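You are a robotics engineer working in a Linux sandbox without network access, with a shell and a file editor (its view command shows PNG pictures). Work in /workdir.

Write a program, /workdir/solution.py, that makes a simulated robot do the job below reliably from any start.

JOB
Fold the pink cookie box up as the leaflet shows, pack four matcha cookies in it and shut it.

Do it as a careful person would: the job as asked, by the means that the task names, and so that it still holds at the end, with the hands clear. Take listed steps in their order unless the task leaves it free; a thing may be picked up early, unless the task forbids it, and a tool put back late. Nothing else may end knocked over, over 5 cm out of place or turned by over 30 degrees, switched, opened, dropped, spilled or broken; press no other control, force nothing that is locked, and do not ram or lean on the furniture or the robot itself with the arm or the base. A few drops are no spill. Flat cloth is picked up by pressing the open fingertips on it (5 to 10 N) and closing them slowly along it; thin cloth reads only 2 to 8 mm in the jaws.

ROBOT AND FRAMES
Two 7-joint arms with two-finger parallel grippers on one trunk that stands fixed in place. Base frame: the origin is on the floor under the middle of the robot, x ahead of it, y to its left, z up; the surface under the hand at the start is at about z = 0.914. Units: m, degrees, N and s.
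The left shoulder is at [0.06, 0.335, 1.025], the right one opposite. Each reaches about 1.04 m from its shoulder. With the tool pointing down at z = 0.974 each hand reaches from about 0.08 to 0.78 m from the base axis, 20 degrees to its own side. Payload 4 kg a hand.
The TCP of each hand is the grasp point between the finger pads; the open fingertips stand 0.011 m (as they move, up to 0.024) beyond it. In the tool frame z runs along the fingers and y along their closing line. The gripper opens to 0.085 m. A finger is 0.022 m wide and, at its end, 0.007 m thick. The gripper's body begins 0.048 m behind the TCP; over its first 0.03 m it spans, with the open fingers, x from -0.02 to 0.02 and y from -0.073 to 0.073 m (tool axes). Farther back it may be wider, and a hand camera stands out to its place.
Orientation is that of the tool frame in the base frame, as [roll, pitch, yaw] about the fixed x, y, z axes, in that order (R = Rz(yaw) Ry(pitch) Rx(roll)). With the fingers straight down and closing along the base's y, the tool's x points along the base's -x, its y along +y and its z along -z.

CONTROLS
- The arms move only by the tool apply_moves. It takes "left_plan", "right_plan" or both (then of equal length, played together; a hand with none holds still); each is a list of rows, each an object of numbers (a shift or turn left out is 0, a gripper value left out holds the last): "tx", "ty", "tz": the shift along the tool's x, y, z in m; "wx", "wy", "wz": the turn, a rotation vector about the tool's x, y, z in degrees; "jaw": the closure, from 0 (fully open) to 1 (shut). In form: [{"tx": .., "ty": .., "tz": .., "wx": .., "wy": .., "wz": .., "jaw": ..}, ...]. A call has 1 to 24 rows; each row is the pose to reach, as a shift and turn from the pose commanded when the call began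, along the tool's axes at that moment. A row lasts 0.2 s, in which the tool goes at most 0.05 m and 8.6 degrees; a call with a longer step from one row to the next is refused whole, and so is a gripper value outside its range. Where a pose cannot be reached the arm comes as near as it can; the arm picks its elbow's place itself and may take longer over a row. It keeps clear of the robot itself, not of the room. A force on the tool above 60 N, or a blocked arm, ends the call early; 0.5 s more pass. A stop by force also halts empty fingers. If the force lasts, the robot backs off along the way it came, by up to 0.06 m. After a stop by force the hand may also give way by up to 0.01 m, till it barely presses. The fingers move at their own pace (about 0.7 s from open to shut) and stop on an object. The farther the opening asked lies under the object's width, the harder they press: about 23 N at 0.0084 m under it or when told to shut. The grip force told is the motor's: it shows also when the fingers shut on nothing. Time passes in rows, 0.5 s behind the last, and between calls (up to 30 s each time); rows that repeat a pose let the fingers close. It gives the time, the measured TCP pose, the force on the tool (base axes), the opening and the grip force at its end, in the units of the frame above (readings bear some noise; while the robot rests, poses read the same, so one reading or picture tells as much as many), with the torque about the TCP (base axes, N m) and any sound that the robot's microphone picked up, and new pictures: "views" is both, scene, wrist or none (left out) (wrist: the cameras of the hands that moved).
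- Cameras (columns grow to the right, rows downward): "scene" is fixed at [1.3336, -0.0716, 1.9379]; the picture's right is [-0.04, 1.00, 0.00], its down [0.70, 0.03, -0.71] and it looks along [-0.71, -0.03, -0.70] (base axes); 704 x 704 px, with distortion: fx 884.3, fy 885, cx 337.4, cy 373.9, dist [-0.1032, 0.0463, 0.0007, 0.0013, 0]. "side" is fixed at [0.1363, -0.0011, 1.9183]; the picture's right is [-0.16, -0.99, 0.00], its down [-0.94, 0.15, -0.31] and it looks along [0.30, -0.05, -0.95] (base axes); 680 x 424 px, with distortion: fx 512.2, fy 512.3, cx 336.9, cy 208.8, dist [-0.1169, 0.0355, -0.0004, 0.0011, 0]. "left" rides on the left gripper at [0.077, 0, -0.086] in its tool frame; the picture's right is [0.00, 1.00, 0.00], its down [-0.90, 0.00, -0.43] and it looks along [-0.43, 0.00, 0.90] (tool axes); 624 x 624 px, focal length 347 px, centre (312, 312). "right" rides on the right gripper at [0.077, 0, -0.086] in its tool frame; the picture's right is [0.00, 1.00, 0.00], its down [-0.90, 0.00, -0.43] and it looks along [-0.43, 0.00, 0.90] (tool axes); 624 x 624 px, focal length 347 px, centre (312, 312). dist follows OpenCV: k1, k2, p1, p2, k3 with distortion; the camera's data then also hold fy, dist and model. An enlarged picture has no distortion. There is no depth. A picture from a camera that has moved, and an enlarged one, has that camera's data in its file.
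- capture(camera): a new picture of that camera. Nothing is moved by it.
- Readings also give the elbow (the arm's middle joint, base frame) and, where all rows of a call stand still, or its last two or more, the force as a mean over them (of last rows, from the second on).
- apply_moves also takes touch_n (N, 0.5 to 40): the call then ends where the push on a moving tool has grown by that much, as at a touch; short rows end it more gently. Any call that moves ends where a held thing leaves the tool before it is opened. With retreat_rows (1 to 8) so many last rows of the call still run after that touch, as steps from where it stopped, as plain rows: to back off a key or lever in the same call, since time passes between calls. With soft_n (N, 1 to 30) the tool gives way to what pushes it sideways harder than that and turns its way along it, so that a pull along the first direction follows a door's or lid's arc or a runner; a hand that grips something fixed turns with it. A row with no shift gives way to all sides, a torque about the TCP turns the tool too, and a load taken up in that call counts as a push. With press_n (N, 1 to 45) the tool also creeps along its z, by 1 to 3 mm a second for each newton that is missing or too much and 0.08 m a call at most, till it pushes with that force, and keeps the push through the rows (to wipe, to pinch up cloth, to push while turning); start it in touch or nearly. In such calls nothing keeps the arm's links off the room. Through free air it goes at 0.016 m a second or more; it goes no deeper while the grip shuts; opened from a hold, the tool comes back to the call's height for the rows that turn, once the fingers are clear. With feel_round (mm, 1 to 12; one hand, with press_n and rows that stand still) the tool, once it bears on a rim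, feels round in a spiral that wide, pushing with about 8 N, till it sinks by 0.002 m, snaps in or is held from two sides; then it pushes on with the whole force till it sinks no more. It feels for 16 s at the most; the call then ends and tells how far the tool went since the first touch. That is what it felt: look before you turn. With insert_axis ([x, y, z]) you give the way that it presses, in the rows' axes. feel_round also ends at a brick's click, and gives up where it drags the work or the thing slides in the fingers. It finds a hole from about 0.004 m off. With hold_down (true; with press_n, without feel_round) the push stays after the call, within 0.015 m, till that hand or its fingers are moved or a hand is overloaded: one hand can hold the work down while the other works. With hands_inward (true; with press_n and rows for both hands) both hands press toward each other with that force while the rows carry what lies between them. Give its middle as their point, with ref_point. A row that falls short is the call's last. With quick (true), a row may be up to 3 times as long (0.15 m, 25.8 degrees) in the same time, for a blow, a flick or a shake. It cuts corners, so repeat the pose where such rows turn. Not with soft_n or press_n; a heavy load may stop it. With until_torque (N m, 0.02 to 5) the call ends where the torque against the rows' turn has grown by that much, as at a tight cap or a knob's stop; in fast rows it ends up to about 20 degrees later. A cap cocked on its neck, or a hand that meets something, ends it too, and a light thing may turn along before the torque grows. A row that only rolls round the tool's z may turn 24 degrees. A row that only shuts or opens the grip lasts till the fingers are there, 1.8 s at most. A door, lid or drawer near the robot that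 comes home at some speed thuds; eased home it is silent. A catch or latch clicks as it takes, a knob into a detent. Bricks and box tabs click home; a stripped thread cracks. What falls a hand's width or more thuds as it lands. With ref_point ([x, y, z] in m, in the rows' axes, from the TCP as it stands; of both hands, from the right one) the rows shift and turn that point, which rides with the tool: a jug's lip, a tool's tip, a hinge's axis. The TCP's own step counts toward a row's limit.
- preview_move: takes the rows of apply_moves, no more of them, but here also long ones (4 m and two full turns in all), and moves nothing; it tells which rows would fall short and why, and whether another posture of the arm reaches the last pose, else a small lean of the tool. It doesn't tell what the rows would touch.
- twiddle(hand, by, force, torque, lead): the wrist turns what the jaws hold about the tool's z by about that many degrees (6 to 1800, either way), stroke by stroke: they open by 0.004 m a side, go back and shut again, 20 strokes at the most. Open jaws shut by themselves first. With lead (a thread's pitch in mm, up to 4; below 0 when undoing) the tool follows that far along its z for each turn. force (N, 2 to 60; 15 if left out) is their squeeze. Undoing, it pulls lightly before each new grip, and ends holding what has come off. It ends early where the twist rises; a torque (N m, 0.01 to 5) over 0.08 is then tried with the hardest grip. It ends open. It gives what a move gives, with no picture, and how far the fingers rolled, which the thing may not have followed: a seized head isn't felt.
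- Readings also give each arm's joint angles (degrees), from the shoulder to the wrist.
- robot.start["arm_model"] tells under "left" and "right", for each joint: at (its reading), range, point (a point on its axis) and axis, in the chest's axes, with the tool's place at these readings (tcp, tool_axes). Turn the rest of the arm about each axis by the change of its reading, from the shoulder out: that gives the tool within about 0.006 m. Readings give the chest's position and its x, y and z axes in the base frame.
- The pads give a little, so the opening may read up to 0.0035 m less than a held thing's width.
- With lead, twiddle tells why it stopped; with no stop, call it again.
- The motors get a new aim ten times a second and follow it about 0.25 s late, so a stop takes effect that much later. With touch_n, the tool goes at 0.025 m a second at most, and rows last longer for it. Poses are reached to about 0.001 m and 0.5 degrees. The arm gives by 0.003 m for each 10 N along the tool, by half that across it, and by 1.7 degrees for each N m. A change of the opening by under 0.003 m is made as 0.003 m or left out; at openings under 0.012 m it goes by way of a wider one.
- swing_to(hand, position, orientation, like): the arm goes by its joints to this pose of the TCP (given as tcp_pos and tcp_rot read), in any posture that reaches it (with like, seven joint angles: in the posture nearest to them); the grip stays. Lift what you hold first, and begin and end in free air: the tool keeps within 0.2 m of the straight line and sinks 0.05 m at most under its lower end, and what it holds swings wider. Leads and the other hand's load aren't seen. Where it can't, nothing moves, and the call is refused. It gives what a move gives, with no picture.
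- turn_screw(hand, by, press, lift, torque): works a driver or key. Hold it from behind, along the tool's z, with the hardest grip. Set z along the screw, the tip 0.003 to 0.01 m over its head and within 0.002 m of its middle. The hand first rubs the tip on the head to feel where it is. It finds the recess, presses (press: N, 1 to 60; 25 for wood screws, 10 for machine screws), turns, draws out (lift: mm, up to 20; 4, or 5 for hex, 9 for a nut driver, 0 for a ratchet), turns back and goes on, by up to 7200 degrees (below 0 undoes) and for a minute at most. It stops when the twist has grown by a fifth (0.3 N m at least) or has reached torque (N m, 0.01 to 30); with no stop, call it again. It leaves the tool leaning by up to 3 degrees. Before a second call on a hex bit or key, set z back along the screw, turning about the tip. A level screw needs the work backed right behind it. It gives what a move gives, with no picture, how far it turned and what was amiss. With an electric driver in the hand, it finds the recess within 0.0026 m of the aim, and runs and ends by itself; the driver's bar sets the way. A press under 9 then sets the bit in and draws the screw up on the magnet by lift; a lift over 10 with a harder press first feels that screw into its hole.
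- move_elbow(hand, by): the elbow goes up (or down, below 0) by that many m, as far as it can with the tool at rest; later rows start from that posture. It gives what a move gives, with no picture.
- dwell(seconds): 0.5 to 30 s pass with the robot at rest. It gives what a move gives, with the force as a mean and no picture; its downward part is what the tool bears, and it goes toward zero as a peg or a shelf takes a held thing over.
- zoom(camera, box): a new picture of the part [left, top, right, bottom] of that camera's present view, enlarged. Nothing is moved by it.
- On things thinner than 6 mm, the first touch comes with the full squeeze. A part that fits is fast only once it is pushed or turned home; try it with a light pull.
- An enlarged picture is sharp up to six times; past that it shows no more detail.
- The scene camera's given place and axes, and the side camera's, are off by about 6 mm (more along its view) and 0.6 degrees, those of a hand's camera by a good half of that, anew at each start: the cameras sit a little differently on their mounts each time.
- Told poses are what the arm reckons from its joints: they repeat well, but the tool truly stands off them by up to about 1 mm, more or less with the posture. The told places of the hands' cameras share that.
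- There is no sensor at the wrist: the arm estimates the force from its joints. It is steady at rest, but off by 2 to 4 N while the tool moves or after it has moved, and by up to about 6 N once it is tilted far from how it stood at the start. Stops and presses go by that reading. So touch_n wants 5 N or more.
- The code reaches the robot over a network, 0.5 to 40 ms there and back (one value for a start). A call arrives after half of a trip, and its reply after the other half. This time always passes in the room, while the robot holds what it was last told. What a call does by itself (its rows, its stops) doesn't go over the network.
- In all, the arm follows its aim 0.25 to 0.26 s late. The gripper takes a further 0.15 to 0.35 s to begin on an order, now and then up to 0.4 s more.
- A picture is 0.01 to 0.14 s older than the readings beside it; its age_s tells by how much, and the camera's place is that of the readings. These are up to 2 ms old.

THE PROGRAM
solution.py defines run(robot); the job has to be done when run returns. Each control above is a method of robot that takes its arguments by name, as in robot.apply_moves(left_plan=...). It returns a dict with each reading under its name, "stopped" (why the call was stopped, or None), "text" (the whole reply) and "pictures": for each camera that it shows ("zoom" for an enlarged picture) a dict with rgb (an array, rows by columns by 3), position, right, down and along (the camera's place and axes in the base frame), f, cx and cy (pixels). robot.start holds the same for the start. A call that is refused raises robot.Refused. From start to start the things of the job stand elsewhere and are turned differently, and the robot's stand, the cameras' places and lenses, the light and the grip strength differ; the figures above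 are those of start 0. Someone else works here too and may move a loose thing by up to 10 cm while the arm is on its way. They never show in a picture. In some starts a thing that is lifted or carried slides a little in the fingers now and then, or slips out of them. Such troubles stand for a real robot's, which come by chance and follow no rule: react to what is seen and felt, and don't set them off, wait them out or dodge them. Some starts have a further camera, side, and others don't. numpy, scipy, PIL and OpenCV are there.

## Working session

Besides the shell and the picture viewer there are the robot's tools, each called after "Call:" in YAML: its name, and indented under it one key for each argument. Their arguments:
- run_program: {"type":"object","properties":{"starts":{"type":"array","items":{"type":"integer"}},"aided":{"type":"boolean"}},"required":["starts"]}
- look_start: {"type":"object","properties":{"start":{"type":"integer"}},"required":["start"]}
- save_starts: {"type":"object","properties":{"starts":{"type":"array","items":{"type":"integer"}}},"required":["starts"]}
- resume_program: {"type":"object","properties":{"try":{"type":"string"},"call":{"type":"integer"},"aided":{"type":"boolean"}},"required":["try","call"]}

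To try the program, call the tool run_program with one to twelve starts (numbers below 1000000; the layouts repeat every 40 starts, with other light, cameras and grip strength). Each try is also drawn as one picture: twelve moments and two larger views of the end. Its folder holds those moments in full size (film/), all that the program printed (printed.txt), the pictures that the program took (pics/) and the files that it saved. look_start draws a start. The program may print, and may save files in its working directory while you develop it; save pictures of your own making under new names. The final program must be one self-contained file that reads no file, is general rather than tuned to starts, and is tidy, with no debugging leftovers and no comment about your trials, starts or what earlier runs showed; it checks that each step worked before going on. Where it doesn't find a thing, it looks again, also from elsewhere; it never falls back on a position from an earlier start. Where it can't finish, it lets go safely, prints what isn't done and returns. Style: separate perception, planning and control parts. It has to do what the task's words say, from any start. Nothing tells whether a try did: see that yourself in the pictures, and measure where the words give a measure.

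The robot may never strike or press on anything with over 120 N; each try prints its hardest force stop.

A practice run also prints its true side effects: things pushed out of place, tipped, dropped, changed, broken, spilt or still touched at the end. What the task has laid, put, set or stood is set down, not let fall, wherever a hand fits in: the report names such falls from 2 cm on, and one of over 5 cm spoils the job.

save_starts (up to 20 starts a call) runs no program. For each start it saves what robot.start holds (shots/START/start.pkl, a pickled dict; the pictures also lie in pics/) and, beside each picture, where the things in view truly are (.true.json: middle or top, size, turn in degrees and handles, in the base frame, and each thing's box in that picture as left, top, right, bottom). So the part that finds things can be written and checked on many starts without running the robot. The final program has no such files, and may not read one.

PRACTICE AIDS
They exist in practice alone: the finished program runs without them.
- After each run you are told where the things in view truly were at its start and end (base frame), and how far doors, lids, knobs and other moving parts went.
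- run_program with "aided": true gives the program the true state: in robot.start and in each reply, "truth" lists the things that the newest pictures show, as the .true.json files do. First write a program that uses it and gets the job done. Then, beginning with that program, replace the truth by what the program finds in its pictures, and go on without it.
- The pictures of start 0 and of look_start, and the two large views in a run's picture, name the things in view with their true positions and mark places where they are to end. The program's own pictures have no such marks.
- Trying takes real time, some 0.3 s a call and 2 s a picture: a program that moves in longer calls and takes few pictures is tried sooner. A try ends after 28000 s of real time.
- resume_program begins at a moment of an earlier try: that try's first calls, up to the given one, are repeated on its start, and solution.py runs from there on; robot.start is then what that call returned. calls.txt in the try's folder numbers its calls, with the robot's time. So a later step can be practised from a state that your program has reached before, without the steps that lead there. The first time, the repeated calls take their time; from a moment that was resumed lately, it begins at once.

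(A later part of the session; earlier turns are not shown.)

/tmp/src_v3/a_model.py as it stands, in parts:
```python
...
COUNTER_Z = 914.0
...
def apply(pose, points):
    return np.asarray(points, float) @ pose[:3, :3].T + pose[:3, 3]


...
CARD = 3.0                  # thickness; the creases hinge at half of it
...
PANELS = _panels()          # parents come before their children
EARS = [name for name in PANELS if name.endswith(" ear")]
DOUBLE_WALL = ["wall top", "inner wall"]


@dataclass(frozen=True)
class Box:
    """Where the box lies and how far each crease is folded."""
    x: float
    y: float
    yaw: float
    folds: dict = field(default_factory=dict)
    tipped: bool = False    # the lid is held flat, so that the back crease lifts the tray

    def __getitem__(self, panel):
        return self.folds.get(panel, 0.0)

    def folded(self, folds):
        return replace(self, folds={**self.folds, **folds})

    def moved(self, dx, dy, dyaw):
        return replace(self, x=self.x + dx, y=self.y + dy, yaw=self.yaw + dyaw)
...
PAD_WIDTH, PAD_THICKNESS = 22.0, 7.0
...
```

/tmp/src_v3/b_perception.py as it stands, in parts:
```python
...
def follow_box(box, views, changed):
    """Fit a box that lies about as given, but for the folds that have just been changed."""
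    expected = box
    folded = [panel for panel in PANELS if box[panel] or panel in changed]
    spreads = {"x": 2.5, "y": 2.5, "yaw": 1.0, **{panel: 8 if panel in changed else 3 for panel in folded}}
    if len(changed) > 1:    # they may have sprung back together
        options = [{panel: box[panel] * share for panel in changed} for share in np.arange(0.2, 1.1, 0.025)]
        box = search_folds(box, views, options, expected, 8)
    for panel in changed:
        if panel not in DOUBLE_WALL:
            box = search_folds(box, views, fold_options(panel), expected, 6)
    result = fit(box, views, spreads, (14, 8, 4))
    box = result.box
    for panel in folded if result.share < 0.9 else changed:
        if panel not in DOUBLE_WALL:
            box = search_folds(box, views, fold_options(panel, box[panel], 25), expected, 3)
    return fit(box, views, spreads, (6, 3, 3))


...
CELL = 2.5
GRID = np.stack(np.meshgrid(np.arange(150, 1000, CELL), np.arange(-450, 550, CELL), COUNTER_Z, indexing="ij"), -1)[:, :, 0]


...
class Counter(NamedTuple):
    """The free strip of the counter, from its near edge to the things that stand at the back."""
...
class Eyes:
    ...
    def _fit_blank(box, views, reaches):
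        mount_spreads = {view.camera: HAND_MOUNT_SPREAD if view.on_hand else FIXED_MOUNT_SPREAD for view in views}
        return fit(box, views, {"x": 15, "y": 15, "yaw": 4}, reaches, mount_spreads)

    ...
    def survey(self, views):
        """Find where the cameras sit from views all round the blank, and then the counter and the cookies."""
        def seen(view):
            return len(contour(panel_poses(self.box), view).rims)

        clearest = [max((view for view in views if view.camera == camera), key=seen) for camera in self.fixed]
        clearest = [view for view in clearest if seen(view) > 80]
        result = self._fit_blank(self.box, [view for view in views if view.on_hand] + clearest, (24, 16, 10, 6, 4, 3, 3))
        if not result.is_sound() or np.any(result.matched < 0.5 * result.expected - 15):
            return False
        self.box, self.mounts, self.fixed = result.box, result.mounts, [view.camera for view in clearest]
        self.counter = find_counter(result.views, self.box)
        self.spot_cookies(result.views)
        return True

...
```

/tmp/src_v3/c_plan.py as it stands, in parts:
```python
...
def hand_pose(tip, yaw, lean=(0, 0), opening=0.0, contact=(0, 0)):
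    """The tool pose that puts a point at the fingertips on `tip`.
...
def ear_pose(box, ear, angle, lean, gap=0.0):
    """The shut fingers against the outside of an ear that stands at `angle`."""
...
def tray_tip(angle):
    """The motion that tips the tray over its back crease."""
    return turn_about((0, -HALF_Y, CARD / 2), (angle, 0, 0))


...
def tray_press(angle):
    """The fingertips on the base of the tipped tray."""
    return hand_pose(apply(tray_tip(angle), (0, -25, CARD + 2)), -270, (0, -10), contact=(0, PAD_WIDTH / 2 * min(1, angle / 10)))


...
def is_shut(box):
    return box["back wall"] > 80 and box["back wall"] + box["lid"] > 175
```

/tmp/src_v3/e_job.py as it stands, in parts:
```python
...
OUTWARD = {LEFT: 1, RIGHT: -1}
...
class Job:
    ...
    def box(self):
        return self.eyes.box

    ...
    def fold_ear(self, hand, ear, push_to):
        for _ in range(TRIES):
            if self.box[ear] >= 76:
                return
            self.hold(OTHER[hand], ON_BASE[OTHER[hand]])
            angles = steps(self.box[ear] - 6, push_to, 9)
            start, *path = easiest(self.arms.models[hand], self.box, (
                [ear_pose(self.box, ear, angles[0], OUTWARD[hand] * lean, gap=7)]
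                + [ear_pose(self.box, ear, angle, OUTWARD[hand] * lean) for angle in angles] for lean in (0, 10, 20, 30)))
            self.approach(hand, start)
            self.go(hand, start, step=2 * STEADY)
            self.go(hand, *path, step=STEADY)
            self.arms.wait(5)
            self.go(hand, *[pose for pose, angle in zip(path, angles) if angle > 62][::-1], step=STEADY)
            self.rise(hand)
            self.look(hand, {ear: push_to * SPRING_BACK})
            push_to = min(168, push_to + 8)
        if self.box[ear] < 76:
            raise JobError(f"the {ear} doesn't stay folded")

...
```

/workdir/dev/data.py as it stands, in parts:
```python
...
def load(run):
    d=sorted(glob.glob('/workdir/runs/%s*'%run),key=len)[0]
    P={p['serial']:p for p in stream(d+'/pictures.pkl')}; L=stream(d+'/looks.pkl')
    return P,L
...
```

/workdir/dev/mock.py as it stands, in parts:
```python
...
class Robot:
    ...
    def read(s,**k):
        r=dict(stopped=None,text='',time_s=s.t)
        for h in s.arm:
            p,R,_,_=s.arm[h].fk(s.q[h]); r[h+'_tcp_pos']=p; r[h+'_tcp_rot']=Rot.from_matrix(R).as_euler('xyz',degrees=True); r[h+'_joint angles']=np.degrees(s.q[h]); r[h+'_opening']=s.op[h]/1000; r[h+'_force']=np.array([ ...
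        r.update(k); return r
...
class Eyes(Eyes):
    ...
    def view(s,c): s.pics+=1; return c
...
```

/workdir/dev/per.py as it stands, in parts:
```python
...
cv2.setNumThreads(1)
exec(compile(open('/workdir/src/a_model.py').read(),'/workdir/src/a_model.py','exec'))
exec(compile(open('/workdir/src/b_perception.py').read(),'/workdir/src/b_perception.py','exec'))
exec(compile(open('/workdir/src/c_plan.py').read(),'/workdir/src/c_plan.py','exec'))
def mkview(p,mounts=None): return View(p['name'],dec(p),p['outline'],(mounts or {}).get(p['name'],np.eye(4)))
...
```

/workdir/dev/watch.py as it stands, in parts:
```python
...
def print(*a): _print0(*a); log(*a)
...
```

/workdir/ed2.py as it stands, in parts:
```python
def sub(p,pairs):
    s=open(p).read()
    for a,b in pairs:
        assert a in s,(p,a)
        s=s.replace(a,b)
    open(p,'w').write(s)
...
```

```bash
cd /workdir && sed -n 290,570p src/e_job.py; cat dev/hooks.py dev/watch.py
```

```text
            raise JobError(f"the {ear} doesn't stay folded")

    def fold_ears(self):
        for ear in ("far back ear", "near back ear"):
            self.fold_ear(RIGHT, ear, 160)
        for ear in ("far front ear", "near front ear"):
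            self.fold_ear(LEFT, ear, 150)

    def level_ears(self):
        """Press the front ears down, which stands the sides upright; else the wall's top rides on them."""
        self.approach(LEFT, on_front_ears(66), MAX_OPENING)
        self.go(LEFT, on_front_ears(66), step=2 * STEADY)
        self.go(LEFT, on_front_ears(46), step=SLOW)
        self.arms.wait(4)
        self.rise(LEFT)
        self.look(LEFT, {"near side": 88, "far side": 88})

    def roll_front_wall(self):
        """Raise the front wall and roll its top and the inner wall over the ears."""
        if self.box["wall top"] + self.box["inner wall"] < 45:
            angle = self.box["front wall"] - 4
            start = shift(y=20) @ wall_lift(angle, 0)
            self.approach(LEFT, start)
            self.go(LEFT, start, step=2 * STEADY)
            self.go(LEFT, *[wall_lift(a, 0) for a in steps(angle, 88, 6)], step=STEADY)
            ways = [Way(wall_lift(88, opening), opening) for opening in (18, 36, 55)]
            ways += [wall_roll(angle) for angle in (30, 60, 90)]
        else:
            start = wall_gather(WALL * cos(self.box["front wall"]) + 6)
            self.approach(LEFT, start.pose, start.opening)
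            self.go(LEFT, start.pose, step=2 * STEADY)
            ways = [wall_gather(0)]
        for way in ways + [wall_roll(angle) for angle in (110, 130, 150, 160, 170, 180)]:
            self.go(LEFT, way.pose, step=5, opening=way.opening, pause=2)
        self.arms.grip(LEFT, 0)
        self.arms.press(LEFT, (0, 0, -1), 27, [self.arms.aim[LEFT]] * 8)     # draws the tabs into their slots
        self.arms.grip(LEFT, 30)
        self.rise(LEFT)

    def latch_front_wall(self):
        """Press on the wall's top, which sends the tabs home."""
        top = hand_pose((0, HALF_Y - WALL_TOP, 58), 180, (0, 10))
        self.arms.travel(LEFT, self.above(LEFT, top), self.safe_height(), opening=0)
        self.go(LEFT, top, step=2 * STEADY)
        self.arms.press(LEFT, (0, 0, -1), 22, [self.arms.aim[LEFT]] * 8)
        self.rise(LEFT)

    def fold_front_wall(self):
        self.hold(RIGHT, ON_BASE[RIGHT])
        if self.box["front wall"] < 20:
            self.level_ears()
            self.fold_by_edge("front wall", ON_BASE, 0, 20, 0)
        for _ in range(TRIES):
            if self.box["front wall"] < 80:
                self.arms.heard = ""
            self.keep_hold()
            if self.arms.heard.count("click") < 2:
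                self.roll_front_wall()
                self.look(LEFT, {"front wall": 90, "wall top": 84, "inner wall": 95})
            if self.box["front wall"] > 80:
                self.latch_front_wall()
                if self.arms.heard.count("click") >= 2:
                    return
        raise JobError("the front wall doesn't lock")

    def fold_back_wall(self):
        """Hold the lid flat and tip the tray over the back crease."""
        if self.box["back wall"] < 10:
            self.put_in_place(max(self.first_y + 20, -110), margin=35)
        self.hold(RIGHT, ON_LID[RIGHT])
        self.eyes.box = replace(self.box, tipped=True)
        for _ in range(TRIES):
            angles = steps(max(0, self.box["back wall"] - 3), 89, 3)
            start, *path = easiest(self.arms.models[LEFT], self.box, (
                [tray_push(angles[0], lean, gap=17)] + [tray_push(angle, lean) for angle in angles]
                for lean in ((0, 20), (-10, 25), (-18, 30), (-25, 35))))
            self.approach(LEFT, start)
            self.keep_hold()
            self.go(LEFT, start, step=2 * STEADY)
            self.go(LEFT, path[0], step=CREEP)
            self.go(LEFT, *path[1:], step=STEADY)
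            self.arms.wait(8)
            back = [pose for pose, angle in zip(path, angles) if angle > 56][::-1]
            self.go(LEFT, *back, shift(y=30, z=30) @ back[-1], step=STEADY)
            self.eyes.box = self.box.folded({"back wall": 48})
            self.rise(LEFT)
            self.look(LEFT, {"back wall": 48})
            if self.box["back wall"] > 35:
                return
        raise JobError("the back wall doesn't stay folded")

    def fold_flap_and_wings(self):
        self.let_go()
        self.hold(LEFT, ON_LID[LEFT])
        self.eyes.box = replace(self.box, tipped=True)
        self.fold_by_edge("flap", ON_LID, 106, 48, 5)
        for wing in ("near wing", "far wing"):
            self.fold_by_edge(wing, ON_LID, 168, 88, 5)
        self.let_go()
        self.park(LEFT)

    def lower_tray(self):
        """Press the tipped tray back onto the counter, which lifts the lid again."""
        for _ in range(TRIES):
            start, *path = [tray_press(angle) for angle in steps(self.box["back wall"] + 12, 0, 4)]
            self.approach(RIGHT, start)
            if self.box.tipped:
                self.go(RIGHT, start, step=2 * STEADY)
                self.go(RIGHT, *path, step=CREEP, pause=2)
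                self.eyes.box = replace(self.box, tipped=False)
                self.rise(RIGHT)
                self.look(RIGHT, {"back wall": self.box["back wall"]})
            if not self.box.tipped:
                self.park(RIGHT)
                return
        raise JobError("the tray doesn't stay level")

    # ---- Packing

    def look_for_cookies(self):
        self.eyes.spot_cookies(self.eyes.views(LEFT, *self.eyes.fixed))

    def search_cookies(self):
        """Look over the counter from high up, on both sides of the box."""
        for y in (330, 130, -70):
            self.eyes.spot_cookies(self.view_from(LEFT, self.box.x + 30, self.box.y + y, 240, 90))
            if len(self.eyes.cookies) >= len(SLOTS):
                return

    def close_in(self, cookie, grasp):
        """Come down over a cookie, looking on the way. Returns where it is now, or None if it is gone."""
        seen = cookie
        for height, tolerance in ((55, 15), (28, 6)):
            self.arms.follow(LEFT, [shift(*seen - cookie + (0, 0, height)) @ grasp], step=STEADY)
            self.eyes.spot_cookies(self.eyes.views(LEFT))
            before, seen = seen, min(self.eyes.cookies, key=lambda place: np.linalg.norm(place - cookie), default=None)
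            if seen is None or np.linalg.norm(seen - before) > tolerance:
                return None
        return seen

    def pick_cookie(self, cookie, least_lean):
        """Take the cookie that was seen at this place. Returns the wrist's lean, or None if it isn't held."""
        others = [other for other in self.eyes.cookies if other is not cookie]
        yaw, lean = choose_grasp(self.arms.models[LEFT], cookie, least_lean, others, self.box, self.eyes.counter)
        grasp = cookie_pose(cookie, yaw, lean)
        self.arms.travel(LEFT, shift(z=55) @ grasp, self.safe_height(), COOKIE_OPENING)
        seen = self.close_in(cookie, grasp)
        if seen is None:
            return None
        self.grasp = shift(*seen - cookie) @ grasp
        self.arms.follow(LEFT, [shift(z=22) @ self.grasp, self.grasp], step=STEADY)
        self.arms.grip(LEFT, COOKIE_GRIP)
        self.eyes.forget_cookie(seen)
        return lean if self.arms.holds(LEFT, COOKIE_READING) else None

    def carry_cookie(self, goal):
        """Take the held cookie to over a pose, just clear of the walls. False if it slips out."""
        path = [self.arms.raised(LEFT, pose, COUNTER_Z + WALL + 42) for pose in (self.arms.aim[LEFT], goal)]
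        return self.arms.follow(LEFT, path, step=30, pause=1, holding=COOKIE_READING)

    def set_cookie_down(self, goal):
        if self.carry_cookie(goal) and self.arms.follow(LEFT, [goal], step=STEADY, holding=COOKIE_READING):
            self.arms.grip(LEFT, COOKIE_RELEASE)

    def place_cookie(self, slot):
        pose = cookie_pose((slot.x, slot.y, CARD + 3), slot.yaw, slot.lean)
        if self.carry_cookie(self.box.frame @ pose):
            self.look(LEFT)
            self.set_cookie_down(self.box.frame @ pose)

    def pack_cookies(self):
        self.look_for_cookies()
        for _ in range(TRIES * len(SLOTS)):
            if len(self.eyes.cookies) < len(SLOTS):
                self.search_cookies()
            free, loose = sort_cookies(self.arms.models[LEFT], self.box, self.eyes.cookies)
            if not free:
                return
            if not loose:
                break
            lean = self.pick_cookie(loose[0], free[0].lean)
            if lean:
                self.place_cookie(free[0]._replace(lean=lean))
            else:
                self.arms.grip(LEFT, COOKIE_RELEASE)
            self.rise(LEFT)
            self.look_for_cookies()
        raise JobError("a cookie is missing from the box")

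    # ---- Shutting

    def stop_box(self, hand, end, gap):
        """Set the open fingers against the front or back wall, from `gap` away."""
        self.approach(hand, wall_stop(end, gap), STOP_OPENING)
        self.go(hand, wall_stop(end, gap), step=2 * STEADY)
        self.go(hand, wall_stop(end), step=8)

    def bend_lid(self):
        """Raise the back wall by the lid and bend the lid over till its wings hook behind the ears."""
        back, lid = self.box["back wall"], self.box["lid"]
        self.stop_box(LEFT, 1, 10)
        self.approach(RIGHT, lid_push(back, lid, gap=35))
        self.go(RIGHT, lid_push(back, lid, gap=35), step=2 * STEADY)
        self.go(RIGHT, *[lid_push(a, lid + 4) for a in steps(back - 2, 90, 5)],
                *[lid_push(90, a, 85) for a in steps(lid + 4, 76, 6)], step=STEADY)
        self.arms.wait(8)
        self.go(RIGHT, lid_push(90, 68, 85), step=CREEP)
        self.go(LEFT, shift(y=35, z=25) @ wall_stop(1), shift(y=60, z=110) @ wall_stop(1))
        self.eyes.box = self.box.folded({"back wall": 84, "lid": 74})

    def take_over_lid(self):
        """The left hand takes over holding the lid down, and the right one goes behind the back wall."""
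        ways = [lid_tuck(angle, 62, opening=STOP_OPENING).pose for angle in (56, 63, 69)]
        self.arms.travel(LEFT, self.above(LEFT, ways[0]), self.safe_height(), STOP_OPENING)
        self.look(LEFT, {"back wall": 84, "lid": 74})
        self.go(LEFT, *ways, step=STEADY)
        self.go(RIGHT, lid_push(90, 45, 75), step=STEADY)
        self.go(RIGHT, shift(z=75) @ wall_stop(-1, 25), wall_stop(-1, 25), step=2 * STEADY, opening=STOP_OPENING)
        self.go(RIGHT, wall_stop(-1), step=SLOW)

    def tuck_lid(self):
        """Bring the lid down with one finger while the other bends the flap in behind the front wall."""
        for way in (lid_tuck(68, 50), lid_tuck(68, 80), lid_tuck(69, 108), lid_tuck(74, 110), lid_tuck(79, 106),
                    lid_tuck(83, 85, 12), lid_tuck(84, 60, 12, 50)):
            self.go(LEFT, way.pose, step=5, opening=way.opening, pause=2)
        self.arms.rise(LEFT, self.arms.aim[LEFT][2, 3] + 30, SLOW)
        self.rise(LEFT)
        self.look(LEFT, {"back wall": 87, "lid": 86, "flap": 90})

    def press_lid(self):
        self.go(LEFT, hand_pose((0, 50, 85), 180, (0, 10)), opening=0, pause=3)
        self.go(LEFT, hand_pose((0, 50, 51.5), 180, (0, 10)), step=SLOW)
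        self.arms.wait(8)
        self.arms.rise(LEFT, self.safe_height(), STEADY)

    def shut_lid(self):
        for _ in range(TRIES):
            if is_shut(self.box):
                return
            self.bend_lid()
            self.take_over_lid()
            self.tuck_lid()
            if self.box["lid"] > 78:
                self.press_lid()
            self.go(RIGHT, wall_stop(-1, 45), step=STEADY)
            self.park(RIGHT)
            self.arms.wait(3)
            self.look(LEFT, {"back wall": 88, "lid": 92})
        if not is_shut(self.box):
            raise JobError("the lid doesn't stay shut")

    # ---- Ending

    def clear_hands(self):
        """Let go of everything and take both hands away."""
        self.let_go()
        if self.arms.holds(RIGHT, CARD_READING):
            self.unpinch()
        if self.grasp is not None and self.arms.holds(LEFT, COOKIE_READING):
            self.set_cookie_down(shift(z=3) @ self.grasp)
        for hand in (LEFT, RIGHT):
            self.rise(hand)
        for hand in (LEFT, RIGHT):
            self.park(hand)


def run(robot):
    job = Job(robot)
    stages = job.stages()
    for number, (_, stage, panels) in enumerate(stages):
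        try:
            job.attempt(stage, panels)
        except (JobError, robot.Refused) as error:
            print(f"Stopped: {error}. Not done: {', '.join(name for name, *_ in stages[number:])}.")
            break
    else:
        print("The box is folded, packed with four cookies and shut.")
    try:
        job.clear_hands()
    except (JobError, robot.Refused) as error:
        print(f"The hands couldn't be taken clear: {error}.")


# ---------------- development hooks ----------------
import sys, pickle, time, traceback
_log = open('log.txt', 'w')
def log(*a): _log.write(' '.join(str(x) for x in a) + '\n'); _log.flush()
def short(n): return n.replace(' wing','wg').replace('near','n').replace('far','f') if 'wing' in n else ''.join(w[0] for w in n.split()) if ' ' in n else n
EDGES = {(445,-122):300,(653,-160):450,(612,-110):450,(488,-47):350,(518,-110):350,(512,-203):350,(480,-193):350,(417,-109):300,(527,-97):350,(465,-210):250,(591,-133):450,(479,-3):300,(483,-129):250,(503,-89):350,(635,-144):400,(606,-231):400,(530,-106):400,(535,-112):300,(496,-177):300,(535,-197):350}
PIVOT = {'near side':(-76.5,0),'far side':(76.5,0),'back wall':(0,-81.6),'front wall':(0,81.6),'lid':(0,-131.6),'flap':(0,-284.6),'wall top':(0,131.6),'inner wall':(0,138.2)}
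def tname(n):
    n = n.replace('pink cookie box', '').strip().replace('right', 'near').replace('left', 'far').replace('lid wing', 'wing').replace('lid flap', 'flap')
    return n or 'base'
def true_box(things, prior):
    T = {tname(t['name']): t for t in things if 'pink' in t['name']}
    folds = {n: float(t['now']) for n, t in T.items() if 'now' in t}
    box = (prior or Box(0, 0, 0)).folded(folds)
    if 'base' in T and box.tipped and 'back wall' not in folds: box = box.folded({'back wall': T['base']['tilt']})
    F = box.panel_frames(); A = []; B = []
    for n, t in T.items():
        if n in PIVOT and n not in ('flap', 'inner wall', 'wall top') or n == 'flap' and box['lid'] < 8 and 'lid' in folds and 'back wall' in folds:
            A.append(apply(F[n], (*PIVOT[n], 1.5))[:2]); B.append(np.array(t['pivot'][:2]) * 1000)
        if n == 'base': A.append(apply(F[n], (0, 0, 1.5))[:2]); B.append(np.array(t['centre'][:2]) * 1000)
    if not A: return None, folds
    A = np.array(A); B = np.array(B); a = A - A.mean(0); b = B - B.mean(0)
    yaws = [np.degrees(np.arctan2(*(-np.array(T[n]['axis'][:2]))[::-1])) for n in ('back wall', 'lid', 'flap') if n in T and False]
    y0 = T['base']['yaw'] % 360 - 180 if 'base' in T else box.yaw
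    w = (a * a).sum(); yaw = np.degrees(np.arctan2((a[:, 0] * b[:, 1] - a[:, 1] * b[:, 0]).sum(), (a * b).sum())) if w > 1 else y0
    yaw = (yaw * w + y0 * 3000) / (w + 3000)
    o = B.mean(0) - turn((0, 0, yaw))[:2, :2] @ A.mean(0)
    return replace(box, x=o[0], y=o[1], yaw=yaw), folds
def where():
    f = sys._getframe(); names = []
    while f:
        if isinstance(f.f_locals.get('self'), Job) and f.f_code.co_name not in ('go', 'look', '<genexpr>'): names.append(f.f_code.co_name)
        f = f.f_back
    return '/'.join(names[::-1][-2:])
def describe(box, names=None):
    return '(%.1f %.1f %.1f) ' % (box.x, box.y, box.yaw) + ' '.join('%s=%.0f' % (short(n), v) for n, v in box.folds.items() if (n in names if names is not None else abs(v) > .5))
_note0 = Arms._note
def _note(self, reply):
    _note0(self, reply)
    extra = [l[:150] for l in reply['text'].split('\n') if 'out of reach' in l or 'stopped' in l or 'short' in l]
    if extra or reply.get('heard'): log('   !', '%.0f' % reply['time_s'], where(), reply.get('heard') or '', *extra)
    f = max(np.linalg.norm(reply[h + '_force']) for h in (LEFT, RIGHT))
    _trace.write(repr((round(reply['time_s'], 1), where(), [(np.round(self.tip(h), 1).tolist(), np.round(self.force(h), 1).tolist(), round(self.opening(h), 1) + 1j * round(reply[h + '_grip_force'], 1), np.round(self.angles(h)).astype(int).tolist()) for h in (LEFT, RIGHT)])) + '\n'); _trace.flush()
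Arms._note = _note; _trace = open('trace.txt', 'w')
_picture0 = Arms.picture
def _picture(self, camera):
    r = self.robot.capture(camera=camera); p = r['pictures'][camera]
    p['truth'] = r.get('truth') or []; p['name'] = camera; p['outline'] = self.outline(); p['serial'] = _picture.n = getattr(_picture, 'n', 0) + 1
    p['reading'] = {k: v for k, v in self.reading.items() if k.startswith(('left_', 'right_', 'time'))}
    pickle.dump({**p, 'rgb': cv2.imencode('.png', np.asarray(p['rgb']))[1]}, _pics); _pics.flush()
    return p
Arms.picture = _picture; _pics = open('pictures.pkl', 'wb'); _looks = open('looks.pkl', 'wb')
def record(kind, eyes, pictures, prior, extra=None):
    pickle.dump(dict(kind=kind, where=where(), serials=[p['serial'] for p in pictures], prior=prior and vars(prior), result=eyes.box and vars(eyes.box), extra=extra, t=eyes.arms.reading['time_s']), _looks); _looks.flush()
def things_of(pictures): return [t for p in pictures for t in p['truth']]
_view0 = View.__init__
def _view(self, camera, picture, *a): _view0(self, camera, picture, *a); self.picture = picture
View.__init__ = _view
_fit0 = fit
def fit(*a, **k):
    fit.last = _fit0(*a, **k); fit.all.append(fit.last); return fit.last
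fit.all = []
def state(eyes): return dict(mounts=eyes.mounts, counter=eyes.counter and tuple(eyes.counter), cookies=eyes.cookies, fixed=eyes.fixed)
def report(kind, eyes, views, prior, ok, changed=()):
    pics = [v.picture for v in views]; things = things_of(pics); tb, folds = true_box(things, eyes.box) if things and eyes.box else (None, {})
    record(kind, eyes, pics, prior, dict(changed=list(changed), ok=ok, **state(eyes)))
    f = next((f for f in fit.all if f.box is eyes.box), fit.last); n = len(fit.all); fit.all = []; b = f.box
    names = [k for k in PANELS if k in changed or prior and abs(b[k] - prior[k]) > 3.5 or k in folds and abs(folds[k] - b[k]) > 6]
    log('%.0f' % eyes.arms.reading['time_s'], '#%d' % pics[0]['serial'], where(), 'OK' if ok else 'FAIL', '(%.0f %.0f %.1f)' % (b.x, b.y, b.yaw),
        'err %.1f %.1f %.1f' % (b.x - tb.x, b.y - tb.y, b.yaw - tb.yaw) if tb else '', '%.2f' % f.share, f.matched.tolist(), 'S' * (n > 2),
        *['%s=%.0f%s' % (short(k), b[k], '/%.0f' % folds[k] if k in folds else '') for k in names])
class Eyes(Eyes):
    def find_blank(self, views):
        ok = super().find_blank(views); report('find', self, views, None, ok); return ok
    def survey(self, views):
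        prior = self.box; ok = super().survey(views); report('calibrate', self, views, prior, ok); log('counter', *self.counter or (), self.fixed); record('model', self, [], None, self.arms.robot.start['arm_model']); return ok
    def track(self, views, changed, **k):
        prior = self.box; ok = super().track(views, changed, **k); report('track', self, views, prior, ok, changed); return ok
    def spot_cookies(self, views):
        super().spot_cookies(views); pics = [v.picture for v in views]; record('cookies', self, pics, self.box, state(self))
        T = [np.array([*t['centre'][:2], t['foot_top_z'][0]]) * 1000 for t in things_of(pics) if t['name'] == 'matcha cookie']
        log('%.0f' % self.arms.reading['time_s'], '#%d' % pics[0]['serial'], 'cookies', where()[:4], *[str(np.round(apply(inverse(self.box.frame), c)).astype(int).tolist()) + ('~%.0f' % min(np.linalg.norm(c - t) for t in T) if T else '') for c in self.cookies])
_print0 = print
def print(*a): _print0(*a); log(*a)
_JobError0 = JobError.__init__
def _err(self, *a): Exception.__init__(self, *a); log('!!! JobError', where(), *a)
JobError.__init__ = _err
```

```bash
cd /workdir; cat dev/scan.py; ls runs | tail -20
```

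```text
import sys,glob,re
for d in sorted(glob.glob('/workdir/runs/%s*'%sys.argv[1])):
    L=open(d+'/log.txt').read().split('\n'); print('==',d.split('/')[-1],len(L))
    for l in L:
        m=re.search(r'err (\S+) (\S+) (\S+)',l); big=m and (abs(float(m[1]))>3.2 or abs(float(m[2]))>3.2 or abs(float(m[3]))>1.2)
        fe=[x for x in re.findall(r'(\w+)=(-?\d+)/(-?\d+)',l) if abs(int(x[1])-int(x[2]))>7 and x[0] not in('wt','iw')]
        ck=[int(x) for x in re.findall(r'~(\d+)',l) if int(x)>5] if ' cookies pack' in l or 'cookies surv' in l else []
        if 'FAIL' in l or ' S ' in l+' ' or '!' in l and not l.rstrip().endswith('click, click') or big or fe or ck or 'Stopped' in l: print(l[:int(sys.argv[2]) if sys.argv[2:] else 150])
053_start2
053_start7
054_start0
054_start13
054_start16
054_start18
054_start3
054_start4
054_start5
054_start8
055_start0
056_start0
057_start0
057_start11
057_start12
057_start14
057_start16
057_start18
057_start6
057_start9
```

View /workdir/start0/pics/000_scene.png

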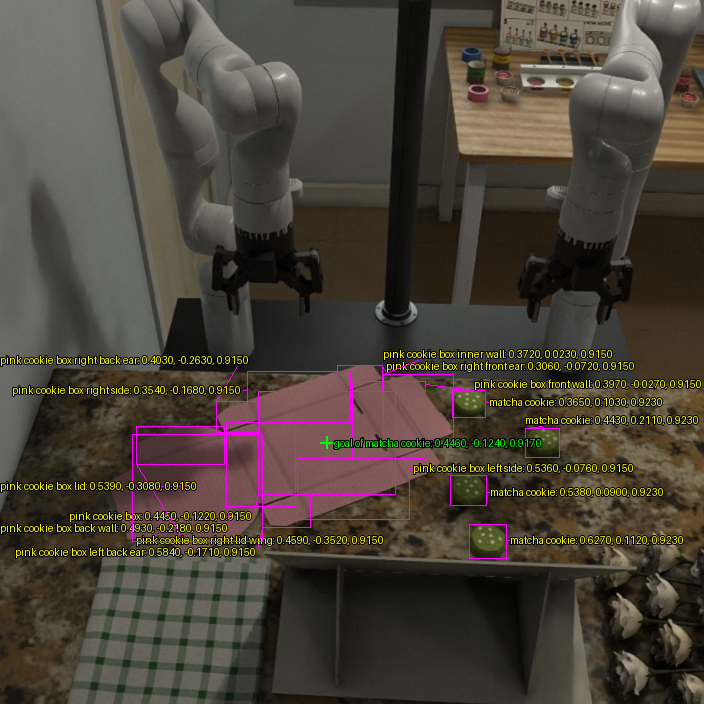

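```bash
cd /workdir && cut -c1-170 runs/057_start9/log.txt | head -110
```

```text
25 #1 survey/search OK (463 -208 -9.6) err -2.1 1.9 0.0 0.91 [71, 264, 298, 226] 
70 #7 cookies atte [55, 267, 0]~1 [-27, 230, 0]~1 [-108, 236, 0]~1 [-197, 213, 0]~2
70 #3 attempt/survey OK (464 -209 -9.9) err -0.2 1.1 -0.3 0.81 [168, 155, 171, 117, 130, 140, 298, 225] 
counter 237.5 610.0 ['scene', 'side']
81 #25 hold/approach OK (466 -209 -9.9) err 1.5 1.2 -0.2 0.81 [209, 257, 217] 
92 #28 fold_by_edge/approach OK (464 -210 -9.9) err -0.7 0.7 -0.4 0.87 [99, 260, 154] 
110 #31 fold_sides/fold_by_edge OK (468 -212 -8.9) err -1.0 0.9 -0.4 0.87 [91, 256, 146]  ns=21/21
146 #34 fold_sides/fold_by_edge OK (469 -212 -8.6) err -1.1 1.7 -0.3 0.92 [114, 269, 142]  ns=87/86 nfe=-12/-11 nbe=-11/-11
166 #37 pinch/approach OK (465 -210 -8.4) err -2.2 1.4 -0.4 0.90 [93, 312, 133] 
179 #40 fold_sides/put_in_place OK (385 -210 -0.2) err -2.6 1.6 -0.2 0.90 [130, 324, 158] 
191 #43 hold/approach OK (389 -210 -0.2) err 1.4 1.1 -0.2 0.83 [228, 269, 211] 
205 #46 fold_by_edge/approach OK (389 -210 -0.2) err 0.6 1.7 -0.2 0.91 [105, 158, 186] 
218 #49 fold_sides/fold_by_edge OK (388 -212 -1.2) err 0.9 1.7 -0.4 0.92 [94, 144, 185]  fs=25/25
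247 #52 fold_sides/fold_by_edge OK (388 -214 -1.4) err 0.3 1.0 -0.3 0.91 [163, 183, 203]  fs=88/87 ffe=-13/-13 fbe=-14/-13
250 #55 fold_ear/approach OK (388 -213 -1.4) err 0.6 1.3 -0.3 0.86 [172, 215, 201] 
267 #58 fold_ears/fold_ear OK (388 -214 -1.5) err 0.2 1.3 -0.3 0.91 [182, 249, 183]  fs=81/80 fbe=91/92
269 #61 fold_ear/approach OK (388 -214 -1.5) err 0.1 1.1 -0.3 0.91 [96, 314, 164] 
285 #64 fold_ears/fold_ear OK (388 -215 -1.5) err -0.5 0.1 -0.4 0.88 [153, 287, 159]  ns=81/81 nfe=-5/-11 nbe=91/92
288 #67 hold/approach OK (388 -215 -1.5) err -0.6 0.8 -0.4 0.86 [129, 243, 168]  nfe=-0/-11
298 #70 fold_ear/approach OK (391 -214 -1.5) err 2.1 1.9 -0.4 0.87 [104, 183, 148]  nfe=-1/-11
315 #73 fold_ears/fold_ear OK (391 -214 -1.5) err 2.0 1.6 -0.2 0.90 [124, 223, 142]  nfe=-10 ffe=89/89
319 #76 fold_ear/approach OK (390 -215 -1.3) err 0.3 0.9 -0.2 0.92 [71, 290, 114] 
334 #79 fold_ears/fold_ear OK (390 -214 -1.4) err 0.6 1.0 -0.3 0.90 [133, 286, 119]  nfe=88/86
340 #82 level_ears/approach OK (390 -214 -1.4) err 0.5 1.2 -0.3 0.87 [124, 243, 124] 
349 #85 fold_front_wall/level_ears OK (390 -214 -1.3) err 0.6 0.9 -0.2 0.90 [121, 238, 124]  ns=88/87 fs=88/88
352 #88 fold_by_edge/approach OK (389 -213 -1.3) err -0.1 2.7 -0.2 0.89 [41, 274, 175] 
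369 #91 fold_front_wall/fold_by_edge OK (391 -215 -1.3) err 0.7 1.0 -0.4 0.88 [0, 268, 182]  fw=41/39
376 #94 roll_front_wall/approach OK (391 -214 -1.3) err 1.3 1.8 -0.4 0.87 [129, 283, 191] 
407 #97 attempt/fold_front_wall OK (391 -214 -1.2) err 0.8 1.1 -0.2 0.83 [58, 169, 115]  fw=90/90 wt=84/76 iw=95/103 ns=90/90 nfe=82/90 ffe=85/90
   ! 412 fold_front_wall/latch_front_wall click, click
430 #100 pinch/approach OK (388 -215 -1.2) err -1.6 0.9 -0.3 0.88 [80, 310, 155]  nfe=82/90
443 #103 fold_back_wall/put_in_place OK (386 -120 -0.1) err -1.6 0.4 -0.3 0.92 [125, 362, 121]  nfe=83/90
451 #106 hold/approach OK (387 -120 -0.1) err 0.2 0.0 -0.3 0.91 [235, 298, 160] 
462 #109 fold_back_wall/approach OK (389 -119 -0.2) err 1.7 1.4 -0.2 0.87 [168, 264, 190]  nfe=90/90
488 #112 attempt/fold_back_wall OK (390 -120 -0.3) err 2.6 0.6 -0.6 0.88 [176, 185, 180]  bw=39/39 fbe=95
498 #115 hold/approach OK (391 -120 -0.3) err 3.3 -0.1 -0.5 0.89 [180, 244, 119]  fw=87/89 nbe=90/91 fbe=90/91
510 #118 fold_by_edge/approach OK (388 -122 -0.1) err 0.3 -1.5 -0.3 0.90 [88, 194, 99]  fw=91 ns=86/90
524 #121 fold_flap_and_wings/fold_by_edge OK (388 -122 -0.1) err 0.6 -1.2 -0.2 0.90 [101, 216, 100]  flap=25/25
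542 #124 fold_flap_and_wings/fold_by_edge OK (388 -123 -0.2) err 0.6 -1.5 -0.3 0.89 [78, 179, 113]  fw=94 flap=62/61
546 #127 fold_by_edge/approach OK (388 -122 -0.3) err 0.1 -0.9 -0.3 0.89 [99, 192, 114]  ns=90/90
559 #130 fold_flap_and_wings/fold_by_edge OK (388 -123 0.4) err -0.4 -0.9 -0.2 0.86 [95, 193, 108]  nwg=25/24
581 #133 fold_flap_and_wings/fold_by_edge OK (388 -123 0.4) err 0.1 0.1 -0.4 0.88 [80, 199, 111]  nwg=96/97
584 #136 fold_by_edge/approach OK (389 -122 0.5) err 0.9 1.2 -0.3 0.88 [106, 173, 112]  ns=86/90 ffe=87
598 #139 fold_flap_and_wings/fold_by_edge OK (390 -123 0.0) err 1.3 0.4 -0.3 0.87 [102, 170, 110]  fwg=27/28
618 #142 fold_flap_and_wings/fold_by_edge OK (390 -123 0.0) err 1.2 0.9 -0.3 0.90 [125, 208, 112]  fwg=96/96
636 #145 lower_tray/approach OK (389 -124 -0.0) err 0.3 -0.4 -0.4 0.92 [132, 292, 177]  fw=88/89 fbe=89/91
646 #148 attempt/lower_tray OK (389 -123 -0.0) err 0.1 -0.2 -0.4 0.92 [179, 326, 164]  bw=41/41
652 #151 cookies pack [175, 167, 0]~1 [88, 145, 0]~0 [-83, 157, 0]~2 [10, 166, 0]~1
658 #154 cookies pick [177, 169, 0]~2 [88, 145, 0]~0 [-83, 157, 0]~2 [10, 166, 0]~1
660 #155 cookies pick [178, 169, 0]~2 [88, 145, 0]~0 [-83, 157, 0]~2 [10, 166, 0]~1
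666 #156 pack_cookies/place_cookie OK (391 -121 0.0) err 2.9 1.0 -0.3 0.86 [88, 300, 155] 
673 #159 cookies pack [7, 164, 0]~1 [86, 144, 0]~1 [-84, 156, 0]~2 [27, -28, 3]~1
680 #162 cookies pick [86, 144, 0]~1 [9, 164, 0]~2 [-84, 156, 0]~2 [27, -28, 3]~1
681 #163 cookies pick [85, 144, 0]~1 [9, 164, 0]~2 [-84, 156, 0]~2 [27, -28, 3]~1
688 #164 pack_cookies/place_cookie OK (390 -121 -0.0) err 1.6 1.4 -0.3 0.88 [77, 288, 121]  ns=91/89 nfe=83/90 nbe=83/91
695 #167 cookies pack [-82, 154, 0]~2 [8, 164, 0]~1 [28, -30, 3]~1 [-28, -31, 3]~1
699 #170 cookies pick [10, 164, 0]~2 [-82, 154, 0]~2 [28, -30, 3]~1 [-28, -31, 3]~1
700 #171 cookies pick [10, 164, 0]~3 [-82, 154, 0]~2 [28, -30, 3]~1 [-28, -31, 3]~1
707 #172 pack_cookies/place_cookie OK (390 -121 -0.1) err 2.0 1.2 -0.4 0.88 [58, 273, 67]  ns=96/89 nfe=83/90 nbe=89/91
714 #175 cookies pack [-83, 156, 0]~2 [-29, -31, 3]~0 [26, 24, 3]~1 [26, -30, 3]~2
724 #178 cookies pick [-83, 155, 0]~2 [-29, -31, 3]~0 [26, 24, 3]~1 [26, -30, 3]~2
725 #179 cookies pick [-84, 155, 0]~2 [-29, -31, 3]~0 [26, 24, 3]~1 [26, -30, 3]~2
730 #180 pack_cookies/place_cookie OK (390 -122 -0.0) err 1.7 0.6 -0.3 0.89 [82, 327, 134]  ns=91/89 nfe=83/90
738 #183 cookies pack [-28, -30, 3]~0 [-28, 27, 3]~1 [27, -29, 3]~1 [26, 25, 3]~1
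743 #186 stop_box/approach OK (391 -121 0.0) err 2.3 0.9 -0.2 0.88 [151, 334, 234]  nfe=82/90
756 #189 bend_lid/approach OK (389 -122 -0.1) err 1.0 0.7 -0.4 0.92 [66, 317, 195]  nfe=82/90
783 #192 shut_lid/take_over_lid OK (389 -120 -0.3) err 1.2 0.4 -0.2 0.83 [83, 131, 65]  bw=90/89 lid=68/69 nfe=72 fwg=93/96 fbe=80/91
806 #195 shut_lid/tuck_lid OK (389 -117 -0.6) err 1.1 0.7 -0.2 0.90 [127, 157, 70]  bw=87/87 lid=87/87 flap=75/91 nwg=91/96 nfe=83/90 fwg=88/96 ffe=89/90 fbe=81/89
835 #198 attempt/shut_lid OK (390 -117 -0.6) err 1.5 0.7 -0.3 0.96 [96, 181, 80]  bw=88/88 lid=90/94 flap=75/86 nfe=83/90 fwg=90/96 fbe=80/89
The box is folded, packed with four cookies and shut.
```

```bash
cd /workdir && cat ed2.py && python3 - <<'E'
import pickle,glob,numpy as np,sys
for d in sorted(glob.glob('runs/057_start*')):
    f=open(d+'/pictures.pkl','rb'); P=[]
    while True:
        try: p=pickle.load(f)
        except EOFError: break
        if p['name']=='scene': P.append((p['reading']['time_s'],{t['name'].replace('pink cookie box ',''):t.get('now') for t in p['truth'] if 'pink' in t['name']}))
    for t,T in (P[-22],P[-8],P[-1]):
        print(d[-7:],int(t),' '.join('%s=%.0f'%(''.join(w[0] for w in k.split()),v) for k,v in T.items() if v is not None))
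E
```

```text
def sub(p,pairs):
    s=open(p).read()
    for a,b in pairs:
        assert a in s,(p,a)
        s=s.replace(a,b)
    open(p,'w').write(s)
def between(p,a,b,new):
    s=open(p).read(); i=s.index(a); j=s.index(b,i) if b else len(s)
    open(p,'w').write(s[:i]+new+s[j:])
_start0 538 l=0 bw=39 rlw=97 lbe=91 rbe=91 llw=0 lf=61 ls=90 rs=90 wt=89
_start0 723 wt=92 lf=61 ls=90 iw=87 lfe=90 fw=89 rlw=97 rfe=90 lbe=90 rs=90
_start0 845 wt=92 l=94 lf=86 iw=87 fw=89 lfe=90 rfe=90 llw=96 rlw=96 ls=90 rs=90 bw=88 lbe=89
start11 497 l=0 bw=39 rbe=90 lbe=91 rlw=0 llw=0 lf=60 rs=90 ls=89 wt=86
start11 662 wt=86 lf=60 ls=89 iw=93 lfe=90 fw=89 rfe=90 lbe=91 rs=90 llw=97
start11 782 wt=86 l=93 lf=86 iw=93 fw=89 rfe=90 lfe=90 rlw=97 llw=96 rs=89 ls=89 bw=88 lbe=90
start12 484 l=0 bw=39 lbe=91 rbe=93 llw=0 rlw=0 lf=61 ls=90 rs=89 wt=89
start12 656 lf=60 wt=89 rlw=98 iw=90 ls=89 lfe=90 l=-0 fw=89 rfe=90 lbe=91
start12 771 wt=89 l=93 lf=86 iw=90 fw=89 lfe=90 rfe=90 llw=96 rlw=97 ls=89 rs=89 bw=88 lbe=89
start14 518 l=0 bw=40 lbe=90 rbe=90 llw=1 rlw=0 lf=59 ls=89 rs=90 wt=85 fw=89
start14 682 wt=85 lf=59 rlw=97 iw=94 ls=89 lfe=90 fw=89 rfe=90 rs=90 lbe=90
start14 800 wt=85 l=93 lf=87 iw=94 fw=89 lfe=90 rfe=90 llw=96 rlw=97 ls=89 rs=90 bw=88 lbe=89 rbe=89
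start16 492 l=0 bw=39 lbe=91 rbe=90 llw=0 rlw=0 lf=61 ls=90 rs=90 wt=85 fw=89
start16 658 wt=85 lf=61 iw=94 ls=90 lfe=90 fw=89 rlw=98 rfe=90 rs=90 lbe=91
start16 778 wt=85 l=94 lf=86 iw=94 fw=89 lfe=90 rfe=90 llw=97 rlw=97 ls=89 rs=90 bw=88 lbe=89
start18 512 l=0 bw=39 lbe=91 rbe=90 llw=0 rlw=0 lf=60 ls=90 rs=90 wt=84
start18 679 lf=60 wt=84 rlw=98 iw=95 ls=90 lfe=90 fw=90 rfe=90 rs=90 lbe=91
start18 797 wt=84 l=94 lf=86 iw=95 fw=89 rfe=90 lfe=90 rlw=97 llw=96 rs=90 ls=90 bw=88 lbe=89
_start6 503 l=0 bw=39 lbe=91 rbe=90 llw=0 rlw=0 lf=59 ls=90 rs=90 wt=92 fw=89
_start6 666 lf=59 wt=92 rlw=98 iw=87 ls=89 lfe=90 fw=89 rfe=90 rs=90 lbe=91
_start6 781 wt=92 l=93 lf=86 iw=87 fw=89 lfe=90 rfe=90 llw=94 rlw=97 ls=89 rs=90 bw=88 lbe=89
_start9 545 l=0 bw=39 lbe=91 rbe=91 llw=0 rlw=0 lf=61 ls=90 rs=90 wt=85
_start9 713 lf=61 wt=85 rlw=97 l=0 iw=94 ls=90 lfe=90 fw=89 rfe=90 llw=96
_start9 834 wt=85 l=94 lf=86 iw=94 fw=89 lfe=90 rfe=90 llw=96 rlw=96 ls=90 rs=89 bw=88 lbe=89
```

```bash
cd /workdir && python3 - <<'E'
from ed2 import *
sub('src/a_model.py',[
('''DOUBLE_WALL = ["wall top", "inner wall"]
''','''DOUBLE_WALL = ["wall top", "inner wall"]
TRAY = {**dict.fromkeys(["near side", "far side", *EARS], 90.0), "wall top": 88.0, "inner wall": 91.0}
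'''),
('''    tipped: bool = False    # the lid is held flat, so that the back crease lifts the tray
''','''    locked: bool = False    # the front wall's tabs are home, which fixes the tray's folds
    tipped: bool = False    # the lid is held flat, so that the back crease lifts the tray
'''),
])
sub('src/b_perception.py',[
('''    folded = [panel for panel in PANELS if box[panel] or panel in changed]
''','''    folded = [panel for panel in PANELS if panel in changed or box[panel] and not (box.locked and panel in TRAY)]
'''),
('''GRID = np.stack(np.meshgrid(np.arange(150, 1000, CELL), np.arange(-450, 550, CELL), COUNTER_Z, indexing="ij"), -1)[:, :, 0]
''','''GRID = np.stack(np.broadcast_arrays(*np.mgrid[150:1000:CELL, -450:550:CELL], COUNTER_Z), axis=-1)
'''),
('''        result = self._fit_blank(self.box, [view for view in views if view.on_hand] + clearest, (24, 16, 10, 6, 4, 3, 3))
''','''        views = [view for view in views if view.on_hand] + clearest
        result = self._fit_blank(self.box, views, (24, 16, 10, 6, 4, 3, 3))
'''),
])
sub('src/c_plan.py',[
('''    return hand_pose(apply(tray_tip(angle), (0, -25, CARD + 2)), -270, (0, -10), contact=(0, PAD_WIDTH / 2 * min(1, angle / 10)))
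''','''    contact = (0, PAD_WIDTH / 2 * min(1, angle / 10))
    return hand_pose(apply(tray_tip(angle), (0, -25, CARD + 2)), -270, (0, -10), contact=contact)
'''),
('''    return box["back wall"] > 80 and box["back wall"] + box["lid"] > 175''','''    return box["front wall"] > 70 and box["back wall"] > 80 and box["back wall"] + box["lid"] > 175'''),
])
sub('src/e_job.py',[
('''                if self.arms.heard.count("click") >= 2:
                    return
''','''                if self.arms.heard.count("click") >= 2:
                    self.eyes.box = replace(self.box.folded(TRAY), locked=True)
                    return
'''),
('''                + [ear_pose(self.box, ear, angle, OUTWARD[hand] * lean) for angle in angles] for lean in (0, 10, 20, 30)))
''','''                + [ear_pose(self.box, ear, angle, OUTWARD[hand] * lean) for angle in angles]
                for lean in (0, 10, 20, 30)))
'''),
])
E
./build.sh final; awk 'length>120{print FILENAME": "FNR": "length}' src/*.py
python3 - <<'E'
import ast,re,collections
s=open('/workdir/solution.py').read(); t=ast.parse(s)
names=collections.Counter(re.findall(r'[A-Za-z_]\w*',re.sub(r'""".*?"""|#.*?\n','',s,flags=re.S)))
defs=set()
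for n in ast.walk(t):
    if isinstance(n,(ast.FunctionDef,ast.ClassDef)): defs.add(n.name)
    if isinstance(n,ast.Name) and isinstance(n.ctx,ast.Store): defs.add(n.id)
    if isinstance(n,ast.arg): defs.add(n.arg)
    if isinstance(n,ast.alias): defs.add(n.asname or n.name)
    if isinstance(n,ast.Attribute) and isinstance(n.ctx,ast.Store): defs.add(n.attr)
print([d for d in defs if names[d]<2])
import numpy as np,sys
sys.path.insert(0,'/workdir'); import solution as S
G=np.stack(np.meshgrid(np.arange(150, 1000, 2.5), np.arange(-450, 550, 2.5), 914., indexing="ij"), -1)[:, :, 0]
print(np.array_equal(G,S.GRID))
E
```

```text
1791 solution.py
['run', '__getitem__']
True
```

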